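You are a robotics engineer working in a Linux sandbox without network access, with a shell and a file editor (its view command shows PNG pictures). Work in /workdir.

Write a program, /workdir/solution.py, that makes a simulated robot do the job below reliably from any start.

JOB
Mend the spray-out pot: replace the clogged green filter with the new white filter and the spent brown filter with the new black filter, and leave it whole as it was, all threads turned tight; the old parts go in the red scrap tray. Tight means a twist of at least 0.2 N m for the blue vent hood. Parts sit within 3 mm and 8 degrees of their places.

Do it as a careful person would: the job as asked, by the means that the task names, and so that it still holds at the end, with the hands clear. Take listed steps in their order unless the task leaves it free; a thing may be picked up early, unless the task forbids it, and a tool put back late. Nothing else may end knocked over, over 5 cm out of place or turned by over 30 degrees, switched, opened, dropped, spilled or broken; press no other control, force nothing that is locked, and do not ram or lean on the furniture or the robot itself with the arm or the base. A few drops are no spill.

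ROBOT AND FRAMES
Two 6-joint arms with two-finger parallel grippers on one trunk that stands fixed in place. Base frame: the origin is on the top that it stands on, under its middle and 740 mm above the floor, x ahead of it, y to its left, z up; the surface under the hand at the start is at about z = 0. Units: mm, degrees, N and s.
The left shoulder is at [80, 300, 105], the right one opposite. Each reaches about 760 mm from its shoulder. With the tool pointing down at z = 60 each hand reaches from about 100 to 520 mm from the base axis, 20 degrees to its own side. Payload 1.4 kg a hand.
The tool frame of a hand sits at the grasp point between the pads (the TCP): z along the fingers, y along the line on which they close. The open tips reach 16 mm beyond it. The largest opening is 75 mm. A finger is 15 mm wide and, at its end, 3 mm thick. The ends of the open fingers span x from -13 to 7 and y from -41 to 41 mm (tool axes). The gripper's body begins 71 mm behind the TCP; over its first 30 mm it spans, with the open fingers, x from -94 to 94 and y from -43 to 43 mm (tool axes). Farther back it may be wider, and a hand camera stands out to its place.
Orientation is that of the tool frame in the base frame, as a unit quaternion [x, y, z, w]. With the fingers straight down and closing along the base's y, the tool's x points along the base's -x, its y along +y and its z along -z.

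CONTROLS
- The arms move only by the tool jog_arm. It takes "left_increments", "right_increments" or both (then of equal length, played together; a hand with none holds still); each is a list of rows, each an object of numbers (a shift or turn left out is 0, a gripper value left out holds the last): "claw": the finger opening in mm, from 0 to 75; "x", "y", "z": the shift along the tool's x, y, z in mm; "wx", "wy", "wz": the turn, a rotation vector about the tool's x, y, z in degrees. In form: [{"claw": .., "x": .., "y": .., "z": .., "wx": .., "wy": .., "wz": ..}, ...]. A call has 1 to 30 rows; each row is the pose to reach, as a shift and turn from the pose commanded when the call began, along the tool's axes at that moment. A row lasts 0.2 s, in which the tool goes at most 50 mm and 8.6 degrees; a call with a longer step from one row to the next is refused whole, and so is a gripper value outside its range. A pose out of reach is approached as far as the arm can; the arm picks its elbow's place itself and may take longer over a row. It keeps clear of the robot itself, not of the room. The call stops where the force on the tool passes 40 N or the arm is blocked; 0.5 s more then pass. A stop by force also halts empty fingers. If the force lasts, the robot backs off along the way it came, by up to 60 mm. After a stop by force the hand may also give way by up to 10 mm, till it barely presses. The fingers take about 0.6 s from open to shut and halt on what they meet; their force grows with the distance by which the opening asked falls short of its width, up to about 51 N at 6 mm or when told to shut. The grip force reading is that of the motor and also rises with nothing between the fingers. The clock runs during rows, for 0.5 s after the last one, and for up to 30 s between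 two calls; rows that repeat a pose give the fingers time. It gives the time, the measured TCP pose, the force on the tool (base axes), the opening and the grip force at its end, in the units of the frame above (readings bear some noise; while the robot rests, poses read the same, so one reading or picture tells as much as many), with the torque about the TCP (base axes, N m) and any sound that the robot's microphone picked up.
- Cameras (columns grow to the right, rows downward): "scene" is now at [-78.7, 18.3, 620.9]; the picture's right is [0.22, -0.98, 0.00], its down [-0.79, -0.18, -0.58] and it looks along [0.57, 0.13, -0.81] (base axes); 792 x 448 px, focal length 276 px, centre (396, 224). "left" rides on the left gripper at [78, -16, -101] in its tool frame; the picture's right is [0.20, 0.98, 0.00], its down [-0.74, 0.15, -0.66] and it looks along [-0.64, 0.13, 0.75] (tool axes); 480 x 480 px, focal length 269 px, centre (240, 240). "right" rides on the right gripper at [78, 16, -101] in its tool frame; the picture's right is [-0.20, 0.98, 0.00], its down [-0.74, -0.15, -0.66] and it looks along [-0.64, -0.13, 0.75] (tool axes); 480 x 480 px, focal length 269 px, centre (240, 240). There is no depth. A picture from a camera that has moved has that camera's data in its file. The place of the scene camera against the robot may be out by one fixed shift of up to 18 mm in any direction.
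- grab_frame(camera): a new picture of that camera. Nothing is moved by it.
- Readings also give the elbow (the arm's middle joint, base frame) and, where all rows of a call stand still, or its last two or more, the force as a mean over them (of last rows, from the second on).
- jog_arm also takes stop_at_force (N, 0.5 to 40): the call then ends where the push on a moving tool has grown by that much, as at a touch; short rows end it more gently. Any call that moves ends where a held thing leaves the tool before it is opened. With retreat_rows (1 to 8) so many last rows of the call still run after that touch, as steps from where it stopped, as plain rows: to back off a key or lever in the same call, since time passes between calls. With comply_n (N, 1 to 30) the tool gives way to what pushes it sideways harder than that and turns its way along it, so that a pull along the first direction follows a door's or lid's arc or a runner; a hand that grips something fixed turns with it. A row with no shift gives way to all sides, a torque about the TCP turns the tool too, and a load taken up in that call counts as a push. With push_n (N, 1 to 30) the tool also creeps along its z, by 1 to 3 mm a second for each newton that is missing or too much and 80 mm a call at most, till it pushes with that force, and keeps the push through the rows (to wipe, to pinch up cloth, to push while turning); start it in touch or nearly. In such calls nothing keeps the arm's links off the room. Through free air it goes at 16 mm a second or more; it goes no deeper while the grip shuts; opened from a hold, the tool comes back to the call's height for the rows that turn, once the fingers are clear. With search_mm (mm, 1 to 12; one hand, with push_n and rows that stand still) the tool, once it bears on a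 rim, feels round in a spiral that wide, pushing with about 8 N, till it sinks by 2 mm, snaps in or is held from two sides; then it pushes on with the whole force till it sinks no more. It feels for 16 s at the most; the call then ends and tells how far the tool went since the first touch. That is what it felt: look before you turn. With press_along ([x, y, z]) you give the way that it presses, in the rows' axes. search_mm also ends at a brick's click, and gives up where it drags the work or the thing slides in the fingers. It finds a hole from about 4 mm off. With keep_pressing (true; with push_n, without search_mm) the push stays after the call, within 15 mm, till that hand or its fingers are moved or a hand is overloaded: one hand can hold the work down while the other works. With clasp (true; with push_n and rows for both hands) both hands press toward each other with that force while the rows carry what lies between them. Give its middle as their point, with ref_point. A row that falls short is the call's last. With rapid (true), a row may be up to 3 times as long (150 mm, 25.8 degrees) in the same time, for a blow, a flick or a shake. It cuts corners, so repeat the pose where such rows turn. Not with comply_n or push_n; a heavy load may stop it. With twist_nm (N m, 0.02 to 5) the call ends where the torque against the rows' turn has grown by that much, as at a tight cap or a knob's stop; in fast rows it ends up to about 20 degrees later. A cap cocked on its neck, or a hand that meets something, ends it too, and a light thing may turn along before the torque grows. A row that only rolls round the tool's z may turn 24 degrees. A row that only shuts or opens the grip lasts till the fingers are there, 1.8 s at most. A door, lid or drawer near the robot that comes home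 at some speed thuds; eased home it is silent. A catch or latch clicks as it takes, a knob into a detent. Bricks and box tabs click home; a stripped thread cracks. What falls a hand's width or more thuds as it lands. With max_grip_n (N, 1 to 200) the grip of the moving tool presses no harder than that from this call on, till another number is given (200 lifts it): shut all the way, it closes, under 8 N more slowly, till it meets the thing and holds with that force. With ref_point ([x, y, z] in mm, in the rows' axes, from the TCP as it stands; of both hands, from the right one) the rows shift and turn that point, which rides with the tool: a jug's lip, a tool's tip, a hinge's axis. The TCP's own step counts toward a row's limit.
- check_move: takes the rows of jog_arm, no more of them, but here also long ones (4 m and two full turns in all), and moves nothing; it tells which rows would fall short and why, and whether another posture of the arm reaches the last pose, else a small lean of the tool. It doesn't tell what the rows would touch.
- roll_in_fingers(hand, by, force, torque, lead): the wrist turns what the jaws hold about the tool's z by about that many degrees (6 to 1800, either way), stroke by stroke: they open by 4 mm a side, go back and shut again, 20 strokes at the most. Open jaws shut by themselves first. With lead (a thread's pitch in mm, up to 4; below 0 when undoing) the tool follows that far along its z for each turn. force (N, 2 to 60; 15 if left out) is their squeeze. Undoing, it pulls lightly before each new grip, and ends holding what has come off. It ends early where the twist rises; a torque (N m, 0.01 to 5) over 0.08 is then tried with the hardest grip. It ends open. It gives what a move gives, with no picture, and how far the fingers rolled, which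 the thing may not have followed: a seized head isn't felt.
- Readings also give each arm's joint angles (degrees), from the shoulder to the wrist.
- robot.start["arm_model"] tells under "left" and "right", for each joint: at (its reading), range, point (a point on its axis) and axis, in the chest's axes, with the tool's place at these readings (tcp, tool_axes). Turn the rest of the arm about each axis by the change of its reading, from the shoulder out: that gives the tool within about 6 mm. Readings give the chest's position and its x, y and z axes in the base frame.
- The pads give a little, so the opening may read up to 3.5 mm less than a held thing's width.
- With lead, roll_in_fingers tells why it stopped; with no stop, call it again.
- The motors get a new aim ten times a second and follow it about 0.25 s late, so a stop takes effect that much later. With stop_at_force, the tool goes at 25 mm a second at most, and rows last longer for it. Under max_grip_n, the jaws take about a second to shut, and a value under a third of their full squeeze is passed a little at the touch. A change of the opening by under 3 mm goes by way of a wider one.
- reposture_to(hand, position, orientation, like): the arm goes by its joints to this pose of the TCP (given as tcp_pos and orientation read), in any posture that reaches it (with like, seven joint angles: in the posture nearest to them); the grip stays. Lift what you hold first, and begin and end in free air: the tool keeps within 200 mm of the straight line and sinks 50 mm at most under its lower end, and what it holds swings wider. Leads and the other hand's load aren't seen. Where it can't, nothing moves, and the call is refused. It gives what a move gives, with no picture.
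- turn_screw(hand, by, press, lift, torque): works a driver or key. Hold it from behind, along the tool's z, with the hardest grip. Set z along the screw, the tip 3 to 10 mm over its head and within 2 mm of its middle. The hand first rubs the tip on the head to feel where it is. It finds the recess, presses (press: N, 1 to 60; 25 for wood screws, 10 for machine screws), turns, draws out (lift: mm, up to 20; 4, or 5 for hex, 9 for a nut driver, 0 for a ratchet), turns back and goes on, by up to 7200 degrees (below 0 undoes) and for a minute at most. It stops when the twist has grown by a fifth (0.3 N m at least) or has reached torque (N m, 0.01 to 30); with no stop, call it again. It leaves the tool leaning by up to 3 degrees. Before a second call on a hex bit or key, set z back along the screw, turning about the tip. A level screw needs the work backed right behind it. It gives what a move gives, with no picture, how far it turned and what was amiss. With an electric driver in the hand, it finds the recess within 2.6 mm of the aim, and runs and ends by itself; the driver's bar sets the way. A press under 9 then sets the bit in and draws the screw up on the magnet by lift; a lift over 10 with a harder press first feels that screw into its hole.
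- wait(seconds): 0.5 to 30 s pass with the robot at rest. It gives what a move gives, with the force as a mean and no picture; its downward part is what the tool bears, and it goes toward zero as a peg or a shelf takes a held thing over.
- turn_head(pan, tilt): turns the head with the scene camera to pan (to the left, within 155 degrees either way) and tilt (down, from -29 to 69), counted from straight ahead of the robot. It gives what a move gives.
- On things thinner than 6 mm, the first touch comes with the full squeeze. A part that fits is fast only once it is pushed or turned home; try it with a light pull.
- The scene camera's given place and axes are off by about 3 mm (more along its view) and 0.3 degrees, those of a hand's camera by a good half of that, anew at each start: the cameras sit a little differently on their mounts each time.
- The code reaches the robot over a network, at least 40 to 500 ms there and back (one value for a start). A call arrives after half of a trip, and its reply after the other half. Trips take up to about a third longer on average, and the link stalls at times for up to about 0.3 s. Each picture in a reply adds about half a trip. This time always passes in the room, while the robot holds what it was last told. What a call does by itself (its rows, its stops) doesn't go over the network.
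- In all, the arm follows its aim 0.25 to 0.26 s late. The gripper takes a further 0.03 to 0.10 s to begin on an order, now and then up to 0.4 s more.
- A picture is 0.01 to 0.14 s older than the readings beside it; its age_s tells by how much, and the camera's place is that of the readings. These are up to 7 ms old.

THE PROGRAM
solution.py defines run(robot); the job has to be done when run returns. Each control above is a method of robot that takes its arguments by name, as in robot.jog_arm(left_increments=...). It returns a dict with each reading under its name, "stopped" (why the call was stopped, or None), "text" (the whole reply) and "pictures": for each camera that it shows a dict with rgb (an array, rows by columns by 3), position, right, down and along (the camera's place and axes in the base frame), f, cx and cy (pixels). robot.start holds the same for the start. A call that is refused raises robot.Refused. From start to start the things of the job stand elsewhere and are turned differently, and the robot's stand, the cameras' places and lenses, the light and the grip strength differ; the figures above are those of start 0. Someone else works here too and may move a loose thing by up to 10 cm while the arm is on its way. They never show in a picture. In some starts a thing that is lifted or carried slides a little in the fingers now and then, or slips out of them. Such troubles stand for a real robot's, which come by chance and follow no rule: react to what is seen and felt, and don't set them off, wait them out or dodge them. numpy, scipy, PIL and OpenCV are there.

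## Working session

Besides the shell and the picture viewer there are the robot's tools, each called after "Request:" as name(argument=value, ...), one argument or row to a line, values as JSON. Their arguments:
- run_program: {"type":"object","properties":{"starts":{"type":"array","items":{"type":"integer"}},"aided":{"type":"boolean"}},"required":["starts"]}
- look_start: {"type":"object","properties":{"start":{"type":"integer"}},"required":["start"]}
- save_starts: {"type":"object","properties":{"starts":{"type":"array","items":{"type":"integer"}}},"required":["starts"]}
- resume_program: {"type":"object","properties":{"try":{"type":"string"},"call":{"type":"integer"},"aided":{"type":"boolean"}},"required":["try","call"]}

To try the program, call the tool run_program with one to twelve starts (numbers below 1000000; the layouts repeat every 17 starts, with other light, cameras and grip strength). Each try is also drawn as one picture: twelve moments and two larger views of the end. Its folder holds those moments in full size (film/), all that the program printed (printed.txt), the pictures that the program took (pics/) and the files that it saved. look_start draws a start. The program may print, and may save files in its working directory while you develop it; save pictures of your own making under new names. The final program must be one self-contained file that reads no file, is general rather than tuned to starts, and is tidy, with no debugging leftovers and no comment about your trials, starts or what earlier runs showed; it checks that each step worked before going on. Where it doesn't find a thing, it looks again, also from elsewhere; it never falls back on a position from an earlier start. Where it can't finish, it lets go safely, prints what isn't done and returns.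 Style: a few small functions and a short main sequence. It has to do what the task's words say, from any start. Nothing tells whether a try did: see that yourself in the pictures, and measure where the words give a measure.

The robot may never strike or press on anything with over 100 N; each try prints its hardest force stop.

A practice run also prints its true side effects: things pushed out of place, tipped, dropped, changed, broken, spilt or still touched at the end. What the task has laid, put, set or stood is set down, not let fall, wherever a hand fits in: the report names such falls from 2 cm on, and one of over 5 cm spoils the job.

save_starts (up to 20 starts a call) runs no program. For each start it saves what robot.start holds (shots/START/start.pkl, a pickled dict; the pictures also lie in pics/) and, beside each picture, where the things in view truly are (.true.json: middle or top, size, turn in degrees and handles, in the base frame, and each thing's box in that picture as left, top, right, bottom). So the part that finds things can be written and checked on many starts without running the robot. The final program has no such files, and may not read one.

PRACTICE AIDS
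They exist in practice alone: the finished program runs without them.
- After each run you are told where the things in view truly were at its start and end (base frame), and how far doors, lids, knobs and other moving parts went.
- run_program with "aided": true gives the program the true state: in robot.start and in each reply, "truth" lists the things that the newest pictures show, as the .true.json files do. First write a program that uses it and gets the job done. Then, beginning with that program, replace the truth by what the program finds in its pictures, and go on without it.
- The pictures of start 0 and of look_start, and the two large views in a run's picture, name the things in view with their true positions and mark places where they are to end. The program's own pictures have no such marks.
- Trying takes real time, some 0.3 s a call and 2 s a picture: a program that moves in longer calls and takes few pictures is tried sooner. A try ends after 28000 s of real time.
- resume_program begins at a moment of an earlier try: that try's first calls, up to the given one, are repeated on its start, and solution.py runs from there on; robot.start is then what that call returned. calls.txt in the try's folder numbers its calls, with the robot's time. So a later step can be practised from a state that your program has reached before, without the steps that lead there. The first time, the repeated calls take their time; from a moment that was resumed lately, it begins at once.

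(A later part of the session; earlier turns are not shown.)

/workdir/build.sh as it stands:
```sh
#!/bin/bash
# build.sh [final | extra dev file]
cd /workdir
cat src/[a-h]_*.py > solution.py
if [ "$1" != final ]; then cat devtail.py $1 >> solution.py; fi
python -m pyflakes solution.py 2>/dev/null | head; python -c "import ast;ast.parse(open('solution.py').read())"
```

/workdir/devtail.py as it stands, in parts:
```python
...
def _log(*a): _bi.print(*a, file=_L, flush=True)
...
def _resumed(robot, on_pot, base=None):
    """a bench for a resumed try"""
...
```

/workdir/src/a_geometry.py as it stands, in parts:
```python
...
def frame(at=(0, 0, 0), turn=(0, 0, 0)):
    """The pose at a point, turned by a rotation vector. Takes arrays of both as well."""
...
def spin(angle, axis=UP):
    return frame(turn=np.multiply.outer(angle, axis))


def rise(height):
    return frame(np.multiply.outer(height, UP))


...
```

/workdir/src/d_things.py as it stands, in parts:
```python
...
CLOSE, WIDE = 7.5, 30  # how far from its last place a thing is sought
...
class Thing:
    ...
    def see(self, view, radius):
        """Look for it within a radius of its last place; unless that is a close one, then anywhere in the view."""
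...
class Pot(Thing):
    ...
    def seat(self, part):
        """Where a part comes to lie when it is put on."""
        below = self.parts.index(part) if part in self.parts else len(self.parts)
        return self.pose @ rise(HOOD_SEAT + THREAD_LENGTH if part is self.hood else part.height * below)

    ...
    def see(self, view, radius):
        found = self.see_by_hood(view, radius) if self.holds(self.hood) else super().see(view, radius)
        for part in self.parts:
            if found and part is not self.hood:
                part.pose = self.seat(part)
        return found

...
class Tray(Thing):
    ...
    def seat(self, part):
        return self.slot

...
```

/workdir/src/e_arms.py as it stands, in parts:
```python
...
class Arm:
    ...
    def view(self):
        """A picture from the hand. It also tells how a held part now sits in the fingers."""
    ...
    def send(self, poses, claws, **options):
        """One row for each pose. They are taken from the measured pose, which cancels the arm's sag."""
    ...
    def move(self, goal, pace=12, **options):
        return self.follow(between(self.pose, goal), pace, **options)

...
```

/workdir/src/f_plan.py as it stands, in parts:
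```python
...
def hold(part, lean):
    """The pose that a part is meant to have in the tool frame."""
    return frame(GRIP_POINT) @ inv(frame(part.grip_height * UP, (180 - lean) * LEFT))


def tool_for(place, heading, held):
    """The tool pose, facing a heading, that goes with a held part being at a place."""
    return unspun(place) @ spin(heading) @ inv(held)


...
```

```bash
cd /workdir && cat devtail.py exp1.py lo.sh ovs.py dv.py; ls runs; ls runs/011_start0; cat runs/011_start0/printed.txt | tail -30
```

```text
# ================= DEV TAIL =================
import sys as _sys, time as _time, pickle as _pickle, os as _os, builtins as _bi, traceback as _tb
_sys.path.insert(0, '/workdir')
from dv import overlay as _overlay
np.set_printoptions(precision=1, suppress=True, linewidth=220)
_L = open('log.txt', 'w'); _T0 = _time.time(); _N = {'call': 0, 'view': -1, 'truth': {}}
_os.makedirs('ov', exist_ok=True)
def _log(*a): _bi.print(*a, file=_L, flush=True)
def print(*a): _bi.print(*a); _log('!!!', *a)
def _wrap(owner, name, after=None, before=None):
    f = owner[name] if isinstance(owner, dict) else getattr(owner, name)
    def g(*a, **k):
        if before: before(*a, **k)
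        r = f(*a, **k)
        if after: after(r, *a, **k)
        return r
    if isinstance(owner, dict): owner[name] = g
    else: setattr(owner, name, g)
class _Robot:
    def __init__(s, r): s.r = r; s.start = r.start; s.Refused = r.Refused
    def __getattr__(s, n):
        f = getattr(s.r, n)
        def g(**k):
            _N['call'] += 1; r = f(**k)
            for t in r.get('truth') or []: _N['truth'][t['name']] = t
            return r
        return g
def _pp(p): return 'None' if p is None else f"{p[:3,3]} t{turn_of(unspun(p))[:2]} h{heading_of(p[:,0]):.0f}"
def _sent(r, arm, poses, claws, **o):
    R = arm.reply; h = arm.side
    _log(f"  #{_N['call']} t{R['t']:.0f} {h[0]} n{len(poses)} claw={claws} { {k:v for k,v in o.items() if k!='press_along'} or ''} p{arm.pose[:3,3]} e{arm.pose[:3,3]-poses[-1][:3,3]} r{turn_of(arm.pose@inv(poses[-1]))} F{R[h+'_wrist_force']} T{R[h+'_ft_torque']} g{arm.gap}", R['stopped'] or '')
    extra = [l for l in R['text'].split('\n') if not l.startswith(('t:', 'left_', 'right_', 'chest', 'head pan', 'truth', 'left joints', 'right joints', 'stopped in')) and l.strip()]
    if extra: _log('      TEXT', ' | '.join(extra)[:400])
_wrap(Arm, 'send', _sent)
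def _viewed(r, v, pic, shift=(0, 0, 0)):
    _N['view'] += 1; v.n = _N['view']; v.items = []; v.txt = f'{v.n} '; v.pic = pic; v.shift = shift
_wrap(View, '__init__', _viewed)
_TN = {'hood': 'blue vent hood', 'pot': 'spray-out pot', 'green filter': 'clogged green filter', 'brown filter': 'spent brown filter', 'scrap tray': 'red scrap tray'}
def _note(v, th, pose, m, tag=''):
    t = _N['truth'].get(_TN.get(th.name, th.name)); e = ''
    if t and 'centre' in t: e = f"true {t['centre']} yaw {t['yaw']} tilt {t['tilt']}"
    if isinstance(th, Filter) and pose is not None: e += f" tones {np.round(100*th.tones_at(v,pose))}"
    _log(f"    v{v.n} #{_N['call']} {tag}{th.name} m={m:.2f} {_pp(pose)} {e}")
    sh = getattr(th, 'shape', None)
    if isinstance(th, Pot): sh = HOODED_POT if th.holds(th.hood) else OPEN_POTS[len(th.parts)]
    if isinstance(th, Leaflet): sh = LEAFLET
    if isinstance(th, Tray): sh = Shape(lines=chain([(85,70,20),(-85,70,20),(-85,-70,20),(85,-70,20),(85,70,20)], ANY))
    if sh is not None and pose is not None: v.items.append((sh, pose))
    v.txt += f"{tag}{th.name[:5]} {m:.2f} "
    cv2.imwrite(f'ov/{v.n:03d}.jpg', _overlay(v, v.items, 2, text=v.txt), [cv2.IMWRITE_JPEG_QUALITY, 85])
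    _pickle.dump(dict(pic=v.pic, shift=v.shift, free=np.packbits(v.free), items=[p for _, p in v.items], txt=v.txt, truth=dict(_N['truth'])), open(f'ov/{v.n:03d}.pkl', 'wb'))
def _bo(r, scored): _N['m'] = r[0]; _N['p'] = r[1]
_wrap(globals(), 'best_of', _bo)
_depth = [0]
def _see(cls):
    f = cls.__dict__['see']
    def g(s, v, radius):
        _N['m'] = -1; _depth[0] += 1
        try: r = f(s, v, radius)
        finally: _depth[0] -= 1
        if not (cls is Thing and isinstance(s, Pot)): _note(v, s, s.pose if r else None, _N['m'], '' if r else 'NO ')
        return r
    cls.see = g
for _c in (Thing, Pot, Tray): _see(_c)
def _near(r, s, v, pose, radius):
    if _depth[0] == 0: _note(v, s, r[1] if r[1] is not None else _N['p'], r[0], 'held ')
for _c in (Filter, Hood): _wrap(_c, 'near', _near)
_wrap(Arm, 'take', lambda r, arm, part, pose: _log(f"    held {part.name} at {apply(arm.held, part.grip_height*UP)-GRIP_POINT} lean {angle_between(arm.held[:3,2],-UP):.1f} side {arm.held[1,2]*57.3:.1f}"))
for _n in [n for n in ('survey','bring','pick_up','put_down','put_on_post','tighten','unscrew','free_hands','lower','grip') if n in globals()]:
    _wrap(globals(), _n, before=lambda *a, _n=_n, **k: _log(f"== {_n} {[x.name for x in a if hasattr(x,'name')]} #{_N['call']} real {_time.time()-_T0:.0f}s cpu {_time.process_time():.0f}s"))
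_wrap(globals(), 'choose_arm', lambda r, *a, **k: _log('   arm', r and (r.side, round(angle_between(r.held[:3,2], -UP)))))
_wrap(globals(), 'reach_over', lambda r, b, arm, *a, **k: _log('   heading', round(r), 'rel', round(r - heading_of(arm.pose[:3,3] - arm.base))))
_run = run
def run(robot):
    try: globals().get('dev_run', _run)(_Robot(robot))
    except Exception: _log(_tb.format_exc()); raise
    _log(f"end real {_time.time()-_T0:.0f}s cpu {_time.process_time():.0f}s")
def _resumed(robot, on_pot, base=None):
    """a bench for a resumed try"""
    s = dict(robot.wait(seconds=0.5)); s['pictures'] = {c: robot.grab_frame(camera=c)['pictures'][c] for c in ('left', 'right', 'scene')}
    robot.start = s
    b = Bench(robot)
    if base is not None:
        class _R: start = _pickle.load(open(f'/workdir/shots/{base}/start.pkl', 'rb'))
        for a in b.arms: a.camera_shift = Arm(_R, a.side).camera_shift
    b.pot.parts = [getattr(b, n) for n in on_pot]
    return b
def dev_run(robot):
    b=_resumed(robot,['green'],0)
    survey(b); b.hood.see(b.head_view(),WIDE)
    for st in [(bring,b.green,b.tray),(bring,b.white,b.pot),(bring,b.black,b.pot),(bring,b.hood,b.pot),(tighten,)]:
        st[0](b,*st[1:])
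    b.park(*b.arms)
#!/bin/bash
# lo.sh run : compact log without calls
grep -v '^  #' /workdir/runs/$1*/log.txt | sed -E 's/ true \[/ T[/; s/\.0([],])/\1/g; s/ +/ /g; s/ real.*//; s/ filter//' | cut -c1-${2:-130}
import sys,cv2,numpy as np
from dv import sheet
# ovs.py run ncols scale crop(480 units) idx...
run,nc,sc=sys.argv[1],int(sys.argv[2]),float(sys.argv[3]); c=[2*int(x) for x in sys.argv[4].split(',')]
import glob
run=glob.glob(f'/workdir/runs/{run}*')[0]; ims=[]
for i in map(int,sys.argv[5:]):
    im=cv2.imread(f'{run}/ov/{i:03d}.jpg'); head=im[:20,:500].copy()
    if im.shape[1]>1000: im=im[:,312:1272]
    im=cv2.resize(im[c[1]:c[3],c[0]:c[2]],None,fx=sc/2,fy=sc/2,interpolation=cv2.INTER_AREA if sc<2 else cv2.INTER_CUBIC)
    w=min(im.shape[1],300); im[:20,:w]=head[:,:w]; ims.append(im)
sheet(ims,nc)
"""dev helpers on top of src"""
import sys,pickle,json,time,glob
import numpy as np
def load(parts='a-z',g=None):
    g={} if g is None else g
    for f in sorted(glob.glob(f'/workdir/src/[{parts}]_*.py')): exec(compile(open(f).read(),f,'exec'),g)
    return g
np.set_printoptions(precision=1,suppress=True,linewidth=200)
def start(i):
    s=pickle.load(open(f'/workdir/shots/{i}/start.pkl','rb'))
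    T={t['name']:t for t in json.load(open(f'/workdir/shots/{i}/pics/000_scene.true.json'))['things']}
    return s,T
def overlay(view,items,scale=3,crop=None,gamma=.7,text=''):
    import cv2
    im=(255*(view.rgb/255)**gamma)[:,:,::-1].astype(np.uint8)
    im=np.where(view.free[...,None]>0,im,im//2+np.array([40,0,0],np.uint8))
    im=cv2.resize(im,None,fx=scale,fy=scale,interpolation=cv2.INTER_CUBIC)
    for k,(shape,pose) in enumerate(items):
        for p in view.trace(shape,pose)[1]:
            if abs(p).max()<5000: cv2.circle(im,tuple(((p+.5)*scale*16-8).astype(int)),12,[(0,255,0),(0,0,255),(255,255,0),(255,0,255)][k%4],-1,cv2.LINE_AA,4)
    if crop is not None:
        x0,y0,x1,y1=(np.array(crop)*scale).astype(int); P=1000; im=np.pad(im,((P,P),(P,P),(0,0)))[y0+P:y1+P,x0+P:x1+P].copy()
    cv2.putText(im,text,(4,14),0,.45,(0,255,255),1)
    return im
def sheet(ims,nc,out='/workdir/pics/z.png'):
    import cv2
    H=max(i.shape[0] for i in ims);W=max(i.shape[1] for i in ims)
    ims=[np.pad(i,((0,H-i.shape[0]),(0,W-i.shape[1]),(0,0))) for i in ims]
    while len(ims)%nc: ims.append(ims[0]*0)
    cv2.imwrite(out,np.vstack([np.hstack(ims[k:k+nc]) for k in range(0,len(ims),nc)]))
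def logged(run,n,View,masked=True):
    run=glob.glob(f'/workdir/runs/{run}*')[0]
    d=pickle.load(open(f'{run}/ov/{n:03d}.pkl','rb')); v=View(d['pic'],d['shift'])
    if masked: v.free=np.unpackbits(d['free'])[:v.free.size].reshape(v.free.shape)
    return v,d
002_start0
003_start0
003_start1
003_start17
004_start0
005_start0
006_start0
007_start0
008_start0
010_start0
011_start0
calls.txt
film
film.png
log.txt
ov
pics
printed.txt
solution.py
    try: globals().get('dev_run', _run)(_Robot(robot))
         ~~~~~~~~~~~~~~~~~~~~~~~~~~~~~~^^^^^^^^^^^^^^^
  File "solution.py", line 1050, in dev_run
    st[0](b,*st[1:])
    ~~~~~^^^^^^^^^^^
  File "solution.py", line 972, in g
    r = f(*a, **k)
  File "solution.py", line 841, in tighten
    for count, path in zip(range(12), strokes(bench, arm, heading, DO_UP)):
                       ~~~^^^^^^^^^^^^^^^^^^^^^^^^^^^^^^^^^^^^^^^^^^^^^^^^
  File "solution.py", line 811, in strokes
    arm.follow(tool_for(hood.pose, np.linspace(before, angle, 100), arm.held))
    ~~~~~~~~~~^^^^^^^^^^^^^^^^^^^^^^^^^^^^^^^^^^^^^^^^^^^^^^^^^^^^^^^^^^^^^^^^
  File "solution.py", line 602, in follow
    self.send(batch, claw, **options)
    ~~~~~~~~~^^^^^^^^^^^^^^^^^^^^^^^^
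  File "solution.py", line 972, in g
    r = f(*a, **k)
  File "solution.py", line 588, in send
    self.read(self.robot.jog_arm(**{self.side + '_increments': rows}, **options))
              ~~~~~~~~~~~~~~~~~~^^^^^^^^^^^^^^^^^^^^^^^^^^^^^^^^^^^^^^^^^^^^^^^^
  File "solution.py", line 982, in g
    _N['call'] += 1; r = f(**k)
                         ~^^^^^
           ~~~~~~~~~~~~^^
Refused: row 1 steps farther than a row can; nothing moved
```

View /workdir/start0/pics/000_scene.png

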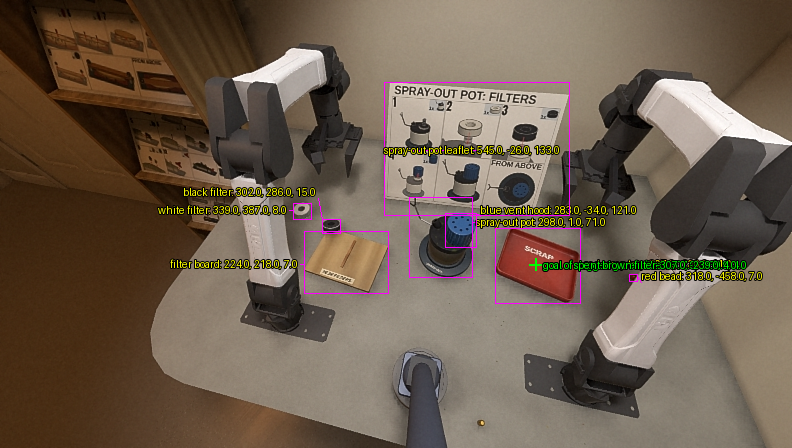

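```bash
cd /workdir && grep -n "==" runs/011_start0/log.txt | cut -c1-90 | head -50; sed -n '/== put_on_post \[.white/,/== bring \[.black/p' runs/011_start0/log.txt | sed -E 's/ true \[/ T[/; s/\.0([],])/\1/g; s/ +/ /g' | cut -c1-190 | head -70
```

```text
1:== survey [] #4 real 310s cpu 1s
15:== bring ['green filter', 'scrap tray'] #8 real 377s cpu 37s
16:== pick_up ['green filter', 'scrap tray'] #8 real 377s cpu 37s
25:== grip ['green filter'] #14 real 394s cpu 41s
29:== put_down ['scrap tray'] #16 real 402s cpu 41s
36:== lower [] #19 real 417s cpu 45s
43:== bring ['white filter', 'pot'] #24 real 431s cpu 49s
44:== pick_up ['white filter', 'pot'] #24 real 431s cpu 49s
56:== grip ['white filter'] #33 real 453s cpu 52s
60:== put_down ['pot'] #35 real 460s cpu 52s
66:== put_on_post ['white filter'] #37 real 469s cpu 54s
79:== lower [] #43 real 481s cpu 56s
87:== lower [] #48 real 488s cpu 57s
99:== lower [] #55 real 499s cpu 58s
106:== bring ['black filter', 'pot'] #60 real 512s cpu 58s
107:== pick_up ['black filter', 'pot'] #60 real 512s cpu 58s
116:== grip ['black filter'] #66 real 524s cpu 60s
120:== put_down ['pot'] #68 real 530s cpu 60s
126:== put_on_post ['black filter'] #70 real 539s cpu 62s
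139:== lower [] #76 real 549s cpu 63s
160:== lower [] #88 real 565s cpu 66s
181:== lower [] #100 real 580s cpu 67s
202:== lower [] #112 real 594s cpu 69s
209:== bring ['hood', 'pot'] #117 real 602s cpu 70s
210:== pick_up ['hood', 'pot'] #117 real 602s cpu 70s
220:== grip ['hood'] #124 real 615s cpu 72s
224:== put_down ['pot'] #126 real 620s cpu 72s
230:== put_on_post ['hood'] #128 real 625s cpu 74s
247:== lower [] #136 real 637s cpu 76s
255:== tighten [] #141 real 647s cpu 77s
== put_on_post ['white filter'] #37 real 469s cpu 54s
 #38 t292 l n3 claw=None p[284.6 -44.2 171.2] e[ 0.2 1.4 -1.5] r[0.9 0.2 0.1] F[-1.9, 2.4, -2.5] T[0, 0, -0.03] g43.9 
 v17 #39 held white filter m=0.47 [287.1 -47.1 151. ] t[-0.9 -1.6] h-56 T[285, -38, 155] yaw 177.0 tilt 2 tones [-36. 2. 1.]
 held white filter at [-0.1 0.6 0.7] lean 19.7 side -1.7
 v17 #39 pot m=0.56 [286.7 -48.4 113.1] t[-2.4 -1.5] h-109 T[297, -3, 71] yaw -107.0 tilt 0
 #40 t294 l n1 claw=None p[283.8 -45.3 173.3] e[-0.5 -0.3 0.1] r[-0.1 -0. 0.1] F[0.8, -2.2, -0.4] T[0.04, -0.02, 0] g43.9 
 v18 #41 held white filter m=0.47 [286.6 -48.9 153.1] t[-2.4 -1.8] h-56 T[284, -39, 156] yaw 177.0 tilt 3 tones [-35. 3. 1.]
 held white filter at [-0.3 0.7 0.7] lean 19.7 side -2.0
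 v18 #41 pot m=0.55 [287. -48.3 113.9] t[-2.4 -1.5] h-109 T[297, -3, 71] yaw -107.0 tilt 0
 #42 t295 l n1 claw=None p[284.6 -45.1 173.9] e[ 0.3 -0.4 -0.2] r[ 0. -0.3 0.2] F[-1.5, -0.1, -1.1] T[0.02, -0.01, 0.07] g43.9 
 v19 #43 held white filter m=0.48 [287.3 -48.8 153.8] t[-2.5 -1.8] h-56 T[285, -40, 157] yaw 177.0 tilt 3 tones [-35. 4. 2.]
 held white filter at [-0.3 0.6 0.7] lean 19.6 side -2.0
 v19 #43 pot m=0.56 [287.1 -48.3 113.6] t[-2.3 -1.5] h-109 T[297, -3, 71] yaw -107.0 tilt 0
== lower [] #43 real 481s cpu 56s
 #44 t297 l n15 claw=None {'stop_at_force': 6} p[284.6 -45.2 171.9] e[ 0. -0.1 42.2] r[-0.1 -0.1 0.1] F[-0.8, 0, -1.5] T[-0.02, -0.03, 0.04] g43.9 stopped in row 2 (left hand): the force on 
 #45 t298 l n15 claw=None {'stop_at_force': 6} p[284.7 -45. 170. ] e[ 0.1 0.2 40.3] r[ 0. 0. -0.] F[-0.4, -0.1, -1.3] T[-0.03, -0.03, 0.04] g43.9 stopped in row 2 (left hand): the force on t
 #46 t298 l n1 claw=None p[285.6 -45.8 179.1] e[ 0.9 -0.8 2.1] r[-0.5 0.1 -0.2] F[-3, 3.6, -3.2] T[-0.04, -0.05, 0.06] g43.9 
 #47 t299 l n1 claw=None p[285.3 -46.3 173.9] e[-0.7 0.4 0.2] r[-0. 0.1 0.1] F[-1.6, 3.4, -2.6] T[0, -0.03, -0.04] g43.9 
 v20 #48 held white filter m=0.47 [288.4 -49.9 153.4] t[-2.3 -1.6] h-56 T[286, -40, 158] yaw 177.0 tilt 3 tones [-34. 3. 1.]
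 held white filter at [-0.4 1.1 1.1] lean 19.6 side -2.2
 v20 #48 pot m=0.57 [286.8 -48.2 112.7] t[-2.3 -1.4] h-109 T[297, -3, 71] yaw -107.0 tilt 0
== lower [] #48 real 488s cpu 57s
 #49 t301 l n15 claw=None {'stop_at_force': 6} p[285.6 -46.2 165.2] e[ 0.3 0.1 36. ] r[ 0.3 0.3 -0.1] F[0.8, 0.8, -3] T[-0.03, 0, 0.04] g43.9 stopped in row 4 (left hand): the force on the t
 #50 t302 l n12 claw=None {'stop_at_force': 6} p[285.6 -46.5 163.3] e[ 0. -0.3 34.1] r[-0.1 0.1 -0. ] F[-1.5, 2, -3.7] T[-0.05, -0.05, -0.04] g43.9 stopped in row 3 (left hand): the force on
 #51 t303 l n1 claw=None p[285.5 -46.8 171.4] e[-0.1 -0.3 1.1] r[-0.2 -0.3 0.1] F[-2.8, 3.6, -2.8] T[-0.05, -0.03, 0.01] g43.9 
 #52 t304 l n1 claw=None p[282.8 -41.9 171.6] e[ 0.4 0.6 -1.6] r[ 0.3 -0.1 -0.1] F[2.9, -5.3, 3.4] T[0, -0.01, 0.04] g43.9 
 v21 #53 held white filter m=0.49 [285.3 -45.6 151.2] t[-2. -1.1] h-56 T[284, -36, 155] yaw 177.0 tilt 3 tones [-32. 3. 1.]
 held white filter at [-0.3 0.5 1. ] lean 19.7 side -1.9
 v21 #53 pot m=0.56 [286.5 -48.6 113.5] t[-2.5 -1.5] h-109 T[297, -3, 71] yaw -107.0 tilt 0
 #54 t305 l n1 claw=None p[282.5 -42.7 174.1] e[-0. -0. 0.2] r[ 0.2 0.2 -0.1] F[-0.9, 2.1, -3.3] T[-0.02, -0.04, -0.02] g43.9 
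 v22 #55 held white filter m=0.48 [285.1 -46.4 154. ] t[-2.3 -1.2] h-56 T[284, -37, 157] yaw 177.0 tilt 3 tones [-33. 3. 1.]
 held white filter at [-0.4 0.6 0.7] lean 19.7 side -1.8
 v22 #55 pot m=0.54 [285.7 -48.9 114. ] t[-2.4 -1.5] h-110 T[297, -3, 71] yaw -107.0 tilt 0
== lower [] #55 real 499s cpu 58s
 #56 t307 l n15 claw=None {'stop_at_force': 6} p[282.1 -41.6 171.4] e[-0.4 1.1 41.3] r[ 0.1 0.1 -0. ] F[2.4, -4.7, 1.7] T[-0.01, -0.02, 0.05] g43.9 stopped in row 3 (left hand): the force on
 #57 t310 l n14 claw=None {'stop_at_force': 6} p[283.6 -45.1 132.3] e[ 1.5 -3.5 2.2] r[-0.6 -0.5 -0. ] F[2.4, -3.5, 2.1] T[0.04, 0.04, -0.03] g43.9 
 #58 t312 l n2 claw=64 p[282. -43.6 130.2] e[-1.6 1.5 -2.1] r[0.4 0.2 0.1] F[2.1, -3.1, 0.5] T[0.01, -0.01, -0.01] g64.1 
 #59 t313 l n5 claw=None p[282.6 -42.8 185.3] e[0.6 0.8 0.1] r[-0.4 -0.2 -0.1] F[-3.2, 3.9, -3.1] T[-0.04, -0.02, -0.02] g64.1 
 v23 #60 white filter m=0.44 [284.3 -48.1 115. ] t[-7.5 -0.2] h-56 T[285, -38, 114] yaw 177.0 tilt 0 tones [-13. 3. 1.]
 v23 #60 pot m=0.57 [286.5 -49.1 113.4] t[-2.5 -1.7] h-108 T[297, -3, 71] yaw -107.0 tilt 0
== bring ['black filter', 'pot'] #60 real 512s cpu 58s
```

```bash
cd /workdir && sed -n '126,208p' runs/011_start0/log.txt | grep -v "held black filter at" | sed -E 's/ true \[/ T[/; s/\.0([],])/\1/g; s/ +/ /g; s/claw=None//; s/ yaw.*tones/ /; s/ T\[[^]]*\] g/ g/; s/\{.stop_at_force.: 6\}/S6/; s/ r\[[^]]*\]//' | cut -c1-110 | head -64
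```

```text
== put_on_post ['black filter'] #70 real 539s cpu 62s
 #71 t333 l n4  p[285. -44.8 171.2] e[-0.7 0.7 -2.3] F[2.4, -5, 3.4] g42.5 
 v28 #72 held black filter m=0.38 [286.8 -46.4 151.9] t[-2.7 -2.9] h-57 T[286, -38, 152]  [-176. 5. 5.]
 v28 #72 pot m=0.56 [287.2 -48. 114.9] t[-2.5 -1.7] h-108 T[297, -3, 71] yaw -107.0 tilt 0
 #73 t334 l n1  p[286.5 -46.8 175.8] e[ 1.1 -1. 1.6] F[-1.2, 0.1, -1.1] g42.5 
 v29 #74 held black filter m=0.38 [292.1 -51.3 153.6] t[-3.5 -4.2] h-57 T[287, -40, 157]  [-171. 3. 4.]
 v29 #74 pot m=0.54 [287.5 -47.9 113.8] t[-2.7 -1.9] h-108 T[297, -3, 71] yaw -107.0 tilt 0
 #75 t336 l n1  p[282.4 -42.6 176.5] e[0.1 0.2 0.2] F[-2.9, 3.5, -2.4] g42.5 
 v30 #76 held black filter m=0.38 [288.1 -48.2 153.2] t[-2.7 -2.3] h-57 T[282, -36, 158]  [-179. 3. 4.]
 v30 #76 pot m=0.53 [287.4 -48.5 113.3] t[-2.6 -1.7] h-108 T[297, -3, 71] yaw -107.0 tilt 0
== lower [] #76 real 549s cpu 63s
 #77 t338 l n10  S6 p[282.3 -41.8 171.7] e[-0.1 0.8 23.2] F[-1.1, 2.4, -3.4] g42.5 stopped in row 3 (left hand
 #78 t339 l n8  S6 p[281.8 -42.6 166.9] e[-0.5 -0.8 18.3] F[-3.1, 3.1, -2.1] g42.1 stopped in row 4 (left hand
 #79 t340 l n7  S6 p[281.5 -42.2 165.7] e[-0.3 0.4 17.1] F[-2.6, 4, -1.7] g42.1 stopped in row 3 (left hand): 
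 #80 t341 l n1  p[282.3 -43.1 172.6] e[ 0.8 -0.9 -0.1] F[-2.4, 4, -3.1] g42.1 
 #81 t342 l n1  p[283.1 -43.8 176.5] e[ 0.2 0.4 -0.2] F[-4.1, 4.6, -2.8] g42.1 
 v31 #82 held black filter m=0.44 [284.4 -46. 157.2] t[-6.2 -3.5] h-57 T[283, -37, 158]  [-176. 4. 5.]
 v31 #82 pot m=0.55 [288.1 -48.4 112.6] t[-2.5 -1.4] h-106 T[297, -3, 71] yaw -107.0 tilt 0
 #83 t343 l n1  p[289.2 -49.3 172.7] e[ 0.7 -0.4 0.6] F[-4, 3.8, -3.1] g42.1 
 v32 #84 held black filter m=0.43 [289.4 -50.4 153.2] t[-2.7 -0.9] h-57 T[289, -42, 155]  [-176. 2. 5.]
 v32 #84 pot m=0.52 [286.9 -47.8 111.8] t[-2.5 -1.3] h-108 T[297, -3, 71] yaw -107.0 tilt 0
 #85 t344 l n1  p[286.9 -46.8 169.5] e[-0.7 1.3 -1.9] F[3.9, -6.1, 3.2] g42.1 
 v33 #86 held black filter m=0.42 [287.6 -47.8 150.1] t[-2.5 -1.3] h-57 T[289, -39, 151]  [-179. 2. 4.]
 v33 #86 pot m=0.52 [285.8 -48.7 112.3] t[-2.5 -1.1] h-107 T[297, -3, 71] yaw -107.0 tilt 0
 #87 t346 l n1  p[286.9 -49.7 173.6] e[ 0.7 -0.6 1.9] F[-3.2, 5, -4.2] g42.1 
 v34 #88 held black filter m=0.42 [287.6 -50.5 154.1] t[-2.1 -1.4] h-57 T[289, -41, 156]  [-183. 5. 5.]
 v34 #88 pot m=0.53 [285.3 -48.8 111.9] t[-2.4 -1.3] h-109 T[297, -3, 71] yaw -107.0 tilt 0
== lower [] #88 real 565s cpu 66s
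 #89 t348 l n11  S6 p[286.7 -49.6 169.3] e[-0.2 0.1 25.9] F[-1.8, 4.2, -2.3] g42.1 stopped in row 3 (left hand
 #90 t349 l n9  S6 p[286.2 -48.7 163.4] e[-0.5 0.9 20. ] F[2.4, -2.4, -1.4] g41.8 stopped in row 3 (left hand)
 #91 t350 l n7  S6 p[286.3 -49.4 164.1] e[ 0.1 -0.7 20.7] F[-2.3, 5.2, -3] g41.8 stopped in row 2 (left hand):
 #92 t351 l n1  p[286.9 -49.6 170.7] e[ 0.6 -0.2 -0.4] F[-3, 4.4, -3.9] g41.8 
 #93 t352 l n1  p[282.4 -44. 170.3] e[-0.5 1.1 -1.1] F[3.5, -5, 2.6] g41.8 
 v35 #94 held black filter m=0.42 [282.5 -44.6 151. ] t[-2.4 -1. ] h-57 T[284, -35, 152]  [-176. 4. 4.]
 v35 #94 pot m=0.53 [284.9 -48.8 112.9] t[-2.4 -1.1] h-109 T[297, -3, 71] yaw -107.0 tilt 0
 #95 t353 l n1  p[283.7 -47.2 174. ] e[ 0.6 -1.8 1.8] F[-2.6, 5.4, -3.1] g41.8 
 v36 #96 held black filter m=0.41 [284.2 -47.9 155. ] t[-2.5 -1. ] h-57 T[286, -39, 156]  [-184. 3. 3.]
 v36 #96 pot m=0.52 [285.1 -49.3 112.5] t[-2.5 -1.3] h-109 T[297, -3, 71] yaw -107.0 tilt 0
 #97 t354 l n1  p[282.1 -44.3 169.3] e[-0.8 1.5 -2.2] F[3.6, -4.2, 3] g41.8 
 v37 #98 held black filter m=0.41 [282.3 -45.2 150.4] t[-2.6 -1. ] h-57 T[284, -36, 151]  [-179. 4. 5.]
 v37 #98 pot m=0.52 [285.1 -49.3 112.7] t[-2.4 -1.1] h-108 T[297, -3, 71] yaw -107.0 tilt 0
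 #99 t355 l n1  p[283.7 -47.4 173.8] e[ 0.5 -1.7 2.1] F[-3.1, 5.6, -3.7] g41.8 
 v38 #100 held black filter m=0.42 [283.9 -48.1 155.3] t[-2.8 -1.3] h-57 T[285, -39, 156]  [-176. 4. 4.]
 v38 #100 pot m=0.50 [285.4 -49.1 112.3] t[-2.3 -1.2] h-108 T[297, -3, 71] yaw -107.0 tilt 0
== lower [] #100 real 580s cpu 67s
 #101 t357 l n11  S6 p[282.7 -46.2 169.2] e[-1. 1.2 26.5] F[-2.3, 4.4, -1.7] g41.8 stopped in row 3 (left hand
 #102 t358 l n9  S6 p[283.8 -47. 162.8] e[ 1.1 -0.8 20.1] F[-1.1, 2.3, -1.5] g41.8 stopped in row 3 (left hand
 #103 t359 l n7  S6 p[283.9 -46.9 161. ] e[ 0.1 0.1 18.3] F[-1.4, 1.1, -1.5] g41.8 stopped in row 3 (left hand
 #104 t360 l n1  p[283.7 -46. 169. ] e[-0.2 0.9 1. ] F[2.7, -4.2, 3.1] g41.8 
 #105 t361 l n1  p[286.3 -47.4 171.7] e[-0.7 -0.8 0.9] F[-2.5, 2.9, -3.4] g41.8 
 v39 #106 held black filter m=0.42 [286.6 -48.5 152.8] t[-2.2 -1.2] h-57 T[286, -40, 154]  [-180. 4. 3.]
 v39 #106 pot m=0.51 [287.1 -48.1 112.1] t[-2.3 -1.2] h-107 T[297, -3, 71] yaw -107.0 tilt 0
 #107 t362 l n1  p[289. -44.2 169.6] e[ 0.4 0.7 -1.5] F[1.4, -3, 2.1] g41.8 
 v40 #108 held black filter m=0.42 [289.4 -45. 150.4] t[-2.1 -1.1] h-57 T[289, -37, 152]  [-172. 3. 5.]
 v40 #108 pot m=0.50 [286.9 -47.7 112.2] t[-2.4 -1.2] h-108 T[297, -3, 71] yaw -107.0 tilt 0
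 #109 t364 l n1  p[288.6 -45.4 171.9] e[ 0.3 -0.6 0.4] F[-2.6, 3, -3] g41.8 
 v41 #110 held black filter m=0.44 [289.1 -46.5 153. ] t[-2.3 -1.3] h-57 T[289, -38, 154]  [-176. 3. 4.]
 v41 #110 pot m=0.52 [286. -48.4 112.8] t[-2.5 -1.4] h-109 T[297, -3, 71] yaw -107.0 tilt 0
 #111 t365 l n1  p[287.6 -43.7 170.6] e[ 0.5 1.4 -1.2] F[3.1, -4.6, 1.2] g41.8 
 v42 #112 held black filter m=0.42 [287.6 -45.1 151.5] t[-2.4 -1.2] h-57 T[288, -36, 153]  [-172. 3. 5.]
 v42 #112 pot m=0.50 [285.4 -48.6 113.1] t[-2.5 -1.4] h-109 T[297, -3, 71] yaw -107.0 tilt 0
== lower [] #112 real 594s cpu 69s
 #113 t368 l n9  S6 p[285.8 -46. 147.9] e[-1.8 -2.3 3.7] F[-0.6, -0.7, 1.6] g41.8 stopped in row 9 (left hand)
 #114 t369 l n2  S6 p[286.1 -46.1 148. ] e[ 0.3 -0.1 3.8] F[-3, 3.9, -2.6] g41.8 stopped in row 2 (left hand):
```

```bash
cd /workdir && cat > exp2.py <<'EOF'
def dev_run(robot):
    b=_resumed(robot,[],0); arm=b.arms[0]; pot=b.pot; part=b.white
    arm.part=part; arm.held=hold(part,20)
    pot.pose=frame((287.1,-48.3,113.6),(-2.3,-1.5,0))@spin(-109); heading=-56
    for off,opt in [((0,0,0),{}),((3,0,0),{}),((0,5,0),{}),((0,5,0),dict(search_mm=5)),((-5,0,0),dict(search_mm=5)),((0,0,0),dict(search_mm=5))]:
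        _log('== offset',off,opt)
        for h in (53,41):
            arm.move(rise(h)@tool_for(frame(off)@pot.seat(part),heading,arm.held)); pot.see(arm.view(),CLOSE)
        arm.move(rise(36)@tool_for(frame(off)@pot.seat(part),heading,arm.held))
        arm.send(np.array([arm.pose]*15),None,push_n=5,press_along=(-arm.pose[2,:3]).tolist(),**opt)
        pot.see(arm.view(),CLOSE)
        arm.move(rise(pot.pose[2,3]+65-(arm.pose@arm.held)[2,3])@arm.pose)
EOF
./build.sh exp2.py
```

```text
(no output)
```

Request:
resume_program(
  try="011_start0",
  call=148,
  aided=true,
)

```text
start 0: the program ran to its end; ended at 390 s after 52 calls; force stops 0; side effects: pot felt is still touched; picture: runs/012_start0/film.png
truly, at the start (base frame, mm): spray-out pot middle [298.0, 1.0, 71.0], turned -112.0 degrees; white filter middle [339.0, 387.0, 8.0], turned -113.0 degrees; black filter middle [302.0, 286.0, 15.0], turned -75.0 degrees; blue vent hood middle [283.0, -34.0, 121.0], turned -112.0 degrees; scrap tray top [307.0, -239.0, 4.0], turned -105.0 degrees; red scrap tray middle [307.0, -239.0, 11.0], turned -105.0 degrees; red bead middle [318.0, -458.0, 7.0], turned -89.0 degrees; filter board middle [224.0, 218.0, 7.0], turned -97.0 degrees; spray-out pot leaflet middle [545.0, -26.0, 133.0], turned -86.0 degrees
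truly, at the end (base frame, mm): spray-out pot middle [297.0, -3.0, 71.0], turned -107.0 degrees; white filter middle [296.0, -38.0, 175.0], turned 179.0 degrees; blue vent hood middle [114.0, -82.0, 23.0], turned 48.0 degrees; clogged green filter middle [315.0, -202.0, 12.0], turned -123.0 degrees; spent brown filter middle [297.0, -271.0, 12.0], turned -124.0 degrees; scrap tray top [307.0, -239.0, 4.0], turned -105.0 degrees; red scrap tray middle [307.0, -239.0, 11.0], turned -105.0 degrees; red bead middle [318.0, -458.0, 7.0], turned -89.0 degrees; spray-out pot leaflet middle [545.0, -26.0, 133.0], turned -86.0 degrees; filter board middle [224.0, 218.0, 7.0], turned -97.0 degrees; brass key peg middle [-42.0, -118.0, 11.0], turned -89.0 degrees
```

```bash
cd /workdir; cat > ll.sh <<'EOF'
#!/bin/bash
# ll.sh run [width]: compact log with calls
cat /workdir/runs/$1*/log.txt | sed -E 's/ true \[/ T[/; s/\.0([],])/\1/g; s/ +/ /g; s/claw=None//; s/ real.*//; s/ filter//; s/ r\[[^]]*\]//; s/\[ /[/g; s/, /,/g; s/.push_n./P/' | cut -c1-${2:-130}
EOF
chmod +x ll.sh; ./ll.sh 012 330 | grep -v "held white at" | sed -E 's/ tones.*//; s/ T\[[^]]*\] g/ g/'
```

```text
== offset (0,0,0) {}
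 #5 t298 l n2  p[285. -45.5 188. ] e[0.1 -0.5 1.8] F[-2.1,4.4,-3.1] g43.9 
 v4 #6 held white m=0.46 [289. -49.3 167.7] t[-2.6 -3.2] h-56 T[287,-39,171] yaw 177.0 tilt 4
 v4 #6 pot m=0.54 [286. -49.1 113.5] t[-2.4 -1.6] h-109 T[297,-3,71] yaw -107.0 tilt 0
 #7 t299 l n2  p[282.6 -44.2 174.6] e[-0. 1.2 -0.3] F[2.3,-3.5,1.6] g43.9 
 v5 #8 held white m=0.48 [285.5 -47.4 153.9] t[-1.1 -1.6] h-56 T[285,-37,158] yaw 177.0 tilt 2
 v5 #8 pot m=0.57 [285.5 -49.3 113.3] t[-2.4 -1.5] h-109 T[297,-3,71] yaw -107.0 tilt 0
 #9 t301 l n1  p[282.6 -45.1 169.4] e[-0.1 0.5 -0.6] F[-2.1,0.9,-1.4] g43.9 
 #10 t304 l n15  {P: 5} p[283.6 -45.8 136.2] e[1. -0.7 -33.2] F[1.9,-2.7,0.3] g43.9 
 v6 #11 held white m=0.48 [285.3 -48.9 116.4] t[-2.9 -0.6] h-56 T[285,-39,119] yaw 176.0 tilt 3
 v6 #11 pot m=0.58 [284.1 -47.6 113.3] t[-2.4 -1.2] h-114 T[297,-3,71] yaw -107.0 tilt 0
 #12 t306 l n6  p[284.4 -45.5 199.3] e[0.8 0.3 1.2] F[-4.2,5.3,-3.7] g43.9 
== offset (3,0,0) {}
 #13 t307 l n2  p[283.3 -43.7 186. ] e[-1.9 1. -0.1] F[1,-2,2.5] g43.9 
 v7 #14 held white m=0.42 [285.7 -46.9 165.9] t[-1.6 -1.3] h-56 T[284,-37,170] yaw 176.0 tilt 2
 v7 #14 pot m=0.53 [286.1 -48.8 113.6] t[-2.5 -1.6] h-109 T[297,-3,71] yaw -107.0 tilt 0
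 #15 t309 l n1  p[286.6 -46.5 174.8] e[0. -1.2 0.1] F[-1.1,-0.3,1.6] g43.9 
 v8 #16 held white m=0.47 [289.3 -50.2 154.6] t[-2.2 -1.7] h-56 T[287,-41,158] yaw 177.0 tilt 3
 v8 #16 pot m=0.56 [287.3 -48.3 113.2] t[-2.2 -1.5] h-109 T[297,-3,71] yaw -107.0 tilt 0
 #17 t310 l n1  p[287.9 -43.9 169. ] e[0.1 0.7 -0.4] F[1.1,-3.8,1.9] g43.9 
 #18 t314 l n15  {P: 5} p[286.5 -44.9 135.5] e[-1.4 -1. -33.5] F[2.3,-3.4,1.2] g43.9 
 v9 #19 held white m=0.46 [288. -48. 115.8] t[-2.8 -0.8] h-56 T[287,-38,119] yaw 177.0 tilt 3
 v9 #19 pot m=0.60 [286.3 -47.1 113.8] t[-2.4 -1.6] h-109 T[297,-3,71] yaw -107.0 tilt 0
 #20 t316 l n6  p[288. -45.4 200.8] e[1.5 -0.5 2.3] F[-3.5,4.7,-4] g43.9 
== offset (0,5,0) {}
 #21 t317 l n2  p[283.6 -37.3 185. ] e[-0.9 1.8 -1.5] F[3.5,-3.8,3] g43.9 
 v10 #22 held white m=0.45 [285.9 -40.6 164.7] t[-1.7 -1.2] h-56 T[285,-31,168] yaw 177.0 tilt 2
 v10 #22 pot m=0.54 [286. -49.2 113.4] t[-2.3 -1.5] h-109 T[297,-3,71] yaw -107.0 tilt 0
 #23 t319 l n1  p[283.6 -40.6 174. ] e[0.1 0.1 -0.7] F[4.1,-5.1,2.6] g43.9 
 v11 #24 held white m=0.49 [286.5 -43.8 153.4] t[-1.8 -1.5] h-56 T[286,-34,157] yaw 177.0 tilt 3
 v11 #24 pot m=0.55 [285.5 -49.1 113.5] t[-2.3 -1.6] h-109 T[297,-3,71] yaw -107.0 tilt 0
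 #25 t320 l n1  p[283.4 -40.7 170. ] e[0.9 -0. 0. ] F[2.7,-4.1,2.5] g43.9 
 #26 t324 l n15  {P: 5} p[282.9 -40.7 162.1] e[-0.5 0. -7.9] F[2.1,-0.8,9.6] g43.9 
 v12 #27 held white m=0.54 [285.9 -44.5 141.9] t[-3. -1.7] h-56 T[285,-34,146] yaw 177.0 tilt 4
 v12 #27 pot m=0.56 [285.3 -49. 112.9] t[-2.3 -1.5] h-108 T[297,-3,71] yaw -107.0 tilt 0
 #28 t325 l n3  p[283.4 -41.3 194.4] e[0.5 -0.6 -3.7] F[-1.9,4.3,-3.4] g43.9 
== offset (0,5,0) {'search_mm': 5}
 #29 t326 l n1  p[281.6 -40.3 186.6] e[-0.7 0.2 0.5] F[0.9,0.2,2] g43.9 
 v13 #30 held white m=0.46 [284.3 -43.9 166. ] t[-2.2 -1.7] h-56 T[284,-34,170] yaw 177.0 tilt 3
 v13 #30 pot m=0.54 [285.6 -49.5 112.8] t[-2.3 -1.5] h-109 T[297,-3,71] yaw -107.0 tilt 0
 #31 t328 l n2  p[282.9 -41.4 171.8] e[-0. -0.5 -2.7] F[3.3,-5.2,2.5] g43.9 
 v14 #32 held white m=0.50 [285.9 -44.7 151.6] t[-1.7 -1.8] h-56 T[284,-35,155] yaw 177.0 tilt 3
 v14 #32 pot m=0.57 [286.2 -48.8 113.7] t[-2.4 -1.6] h-109 T[297,-3,71] yaw -107.0 tilt 0
 #33 t329 l n1  p[284. -39.2 170.7] e[0.7 1. 0.8] F[1.7,-4.1,1.8] g43.9 
 #34 t338 l n15  {P: 5,'search_mm': 5} p[283.6 -45.4 147.8] e[-0.4 -6.2 -22.9] F[0.4,0.9,0.3] g43.9 stopped in row 15 (left hand): it sank and bears again,or is held from two sides; the commanded pose is now the measured one
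 TEXT the left tool went since the first touch: [1.5,-5.1,-15.3]
 v15 #35 held white m=0.56 [286.4 -50.3 128.3] t[-9.4 -5.3] h-56 T[286,-38,132] yaw 178.0 tilt 12
 v15 #35 pot m=0.63 [284.8 -48.8 113.7] t[-2.5 -1.7] h-109 T[297,-3,71] yaw -107.0 tilt 0
 #36 t340 l n5  p[283.6 -45.4 198.3] e[0. 0. 0.1] F[-2.4,4.1,-3.4] g43.9 
== offset (-5,0,0) {'search_mm': 5}
 #37 t341 l n2  p[277.9 -47. 186.4] e[-0.3 -0.7 -0.4] F[-2.8,5.3,-4.1] g43.9 
 v16 #38 held white m=0.44 [281.4 -50.2 166. ] t[-3.6 -6.2] h-56 T[280,-40,172] yaw 178.0 tilt 4
 v16 #38 pot m=0.55 [285.6 -49.7 111.7] t[-2.2 -1. ] h-109 T[297,-3,71] yaw -107.0 tilt 0
 #39 t342 l n2  p[279.8 -46.3 173.6] e[0.8 0.6 0.2] F[-4.9,5.5,-3.3] g43.9 
 v17 #40 held white m=0.50 [280.6 -48.4 153.1] t[-1.8 0.4] h-56 T[279,-40,160] yaw 178.0 tilt 4
 v17 #40 pot m=0.57 [286.5 -48.3 110.6] t[-2.4 -0.9] h-108 T[297,-3,71] yaw -107.0 tilt 0
 #41 t344 l n1  p[279.3 -45.6 166.1] e[-1. 0.3 -1. ] F[2.8,-4,2.5] g43.9 
 #42 t361 l n15  {P: 5,'search_mm': 5} p[279.1 -49.3 160.1] e[-0.2 -3.7 -6. ] F[0.6,4.8,8.6] g43.9 
 TEXT the left tool went since the first touch: [1.6,-2.6,-0.3]
 v18 #43 held white m=0.54 [279.6 -50.2 140. ] t[1. 0.1] h-56 T[281,-40,147] yaw 178.0 tilt 2
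 v18 #43 pot m=0.60 [283.7 -50.4 109.7] t[-2.5 -0.7] h-109 T[297,-3,71] yaw -107.0 tilt 0
 #44 t363 l n3  p[284.3 -60.9 177.6] e[5.2 -11.6 -17.2] F[1,-0.8,0.8] g43.9 
 TEXT left hand out of reach,approached as far as the arm can: row 3 (row 3: joint 4 at its end (1 is at the shoulder); short by 12.0 mm and 0.0 degrees)
== offset (0,0,0) {'search_mm': 5}
 #45 t364 l n2  p[281.3 -48.2 181.5] e[-1.7 0.1 -1.2] F[3.8,-5.9,4] g43.9 
 v19 #46 held white m=0.00 [282.4 -50.9 161. ] t[-3. -1.2] h-56 T[281,-42,167] yaw 178.0 tilt 4
 v19 #46 pot m=0.59 [286.9 -48.9 110.8] t[-2.4 -0.9] h-108 T[297,-3,71] yaw -107.0 tilt 0
 #47 t365 l n1  p[284.6 -46.4 171.9] e[-1.5 0.5 0.1] F[2.1,-5.4,2.8] g43.9 
 v20 #48 held white m=0.46 [284.5 -48.4 152.4] t[-2.4 2.8] h-56 T[284,-40,157] yaw 178.0 tilt 4
 v20 #48 pot m=0.59 [287.1 -48.2 111.2] t[-2.3 -1. ] h-108 T[297,-3,71] yaw -107.0 tilt 0
 #49 t367 l n1  p[286.5 -45.4 167.2] e[0.6 0.8 0.5] F[4.4,-4.9,2.9] g43.9 
 #50 t387 l n15  {P: 5,'search_mm': 5} p[287.8 -44.5 129.7] e[1.3 0.9 -37.5] F[-4.1,-0.8,8.2] g43.9 
 TEXT the left tool went since the first touch: [0.2,0.2,0.9]
 v21 #51 held white m=0.40 [287.3 -47. 111.9] t[-5.9 1.2] h-56 T[286,-38,116] yaw 178.0 tilt 4
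 v21 #51 pot m=0.62 [287.2 -46.1 110.8] t[-2.1 -1.4] h-108 T[297,-3,71] yaw -107.0 tilt 0
 #52 t390 l n6  p[295.4 -44.2 189.6] e[7.6 0.3 -4. ] F[-4.1,4.6,-4.1] g43.9 
end
```

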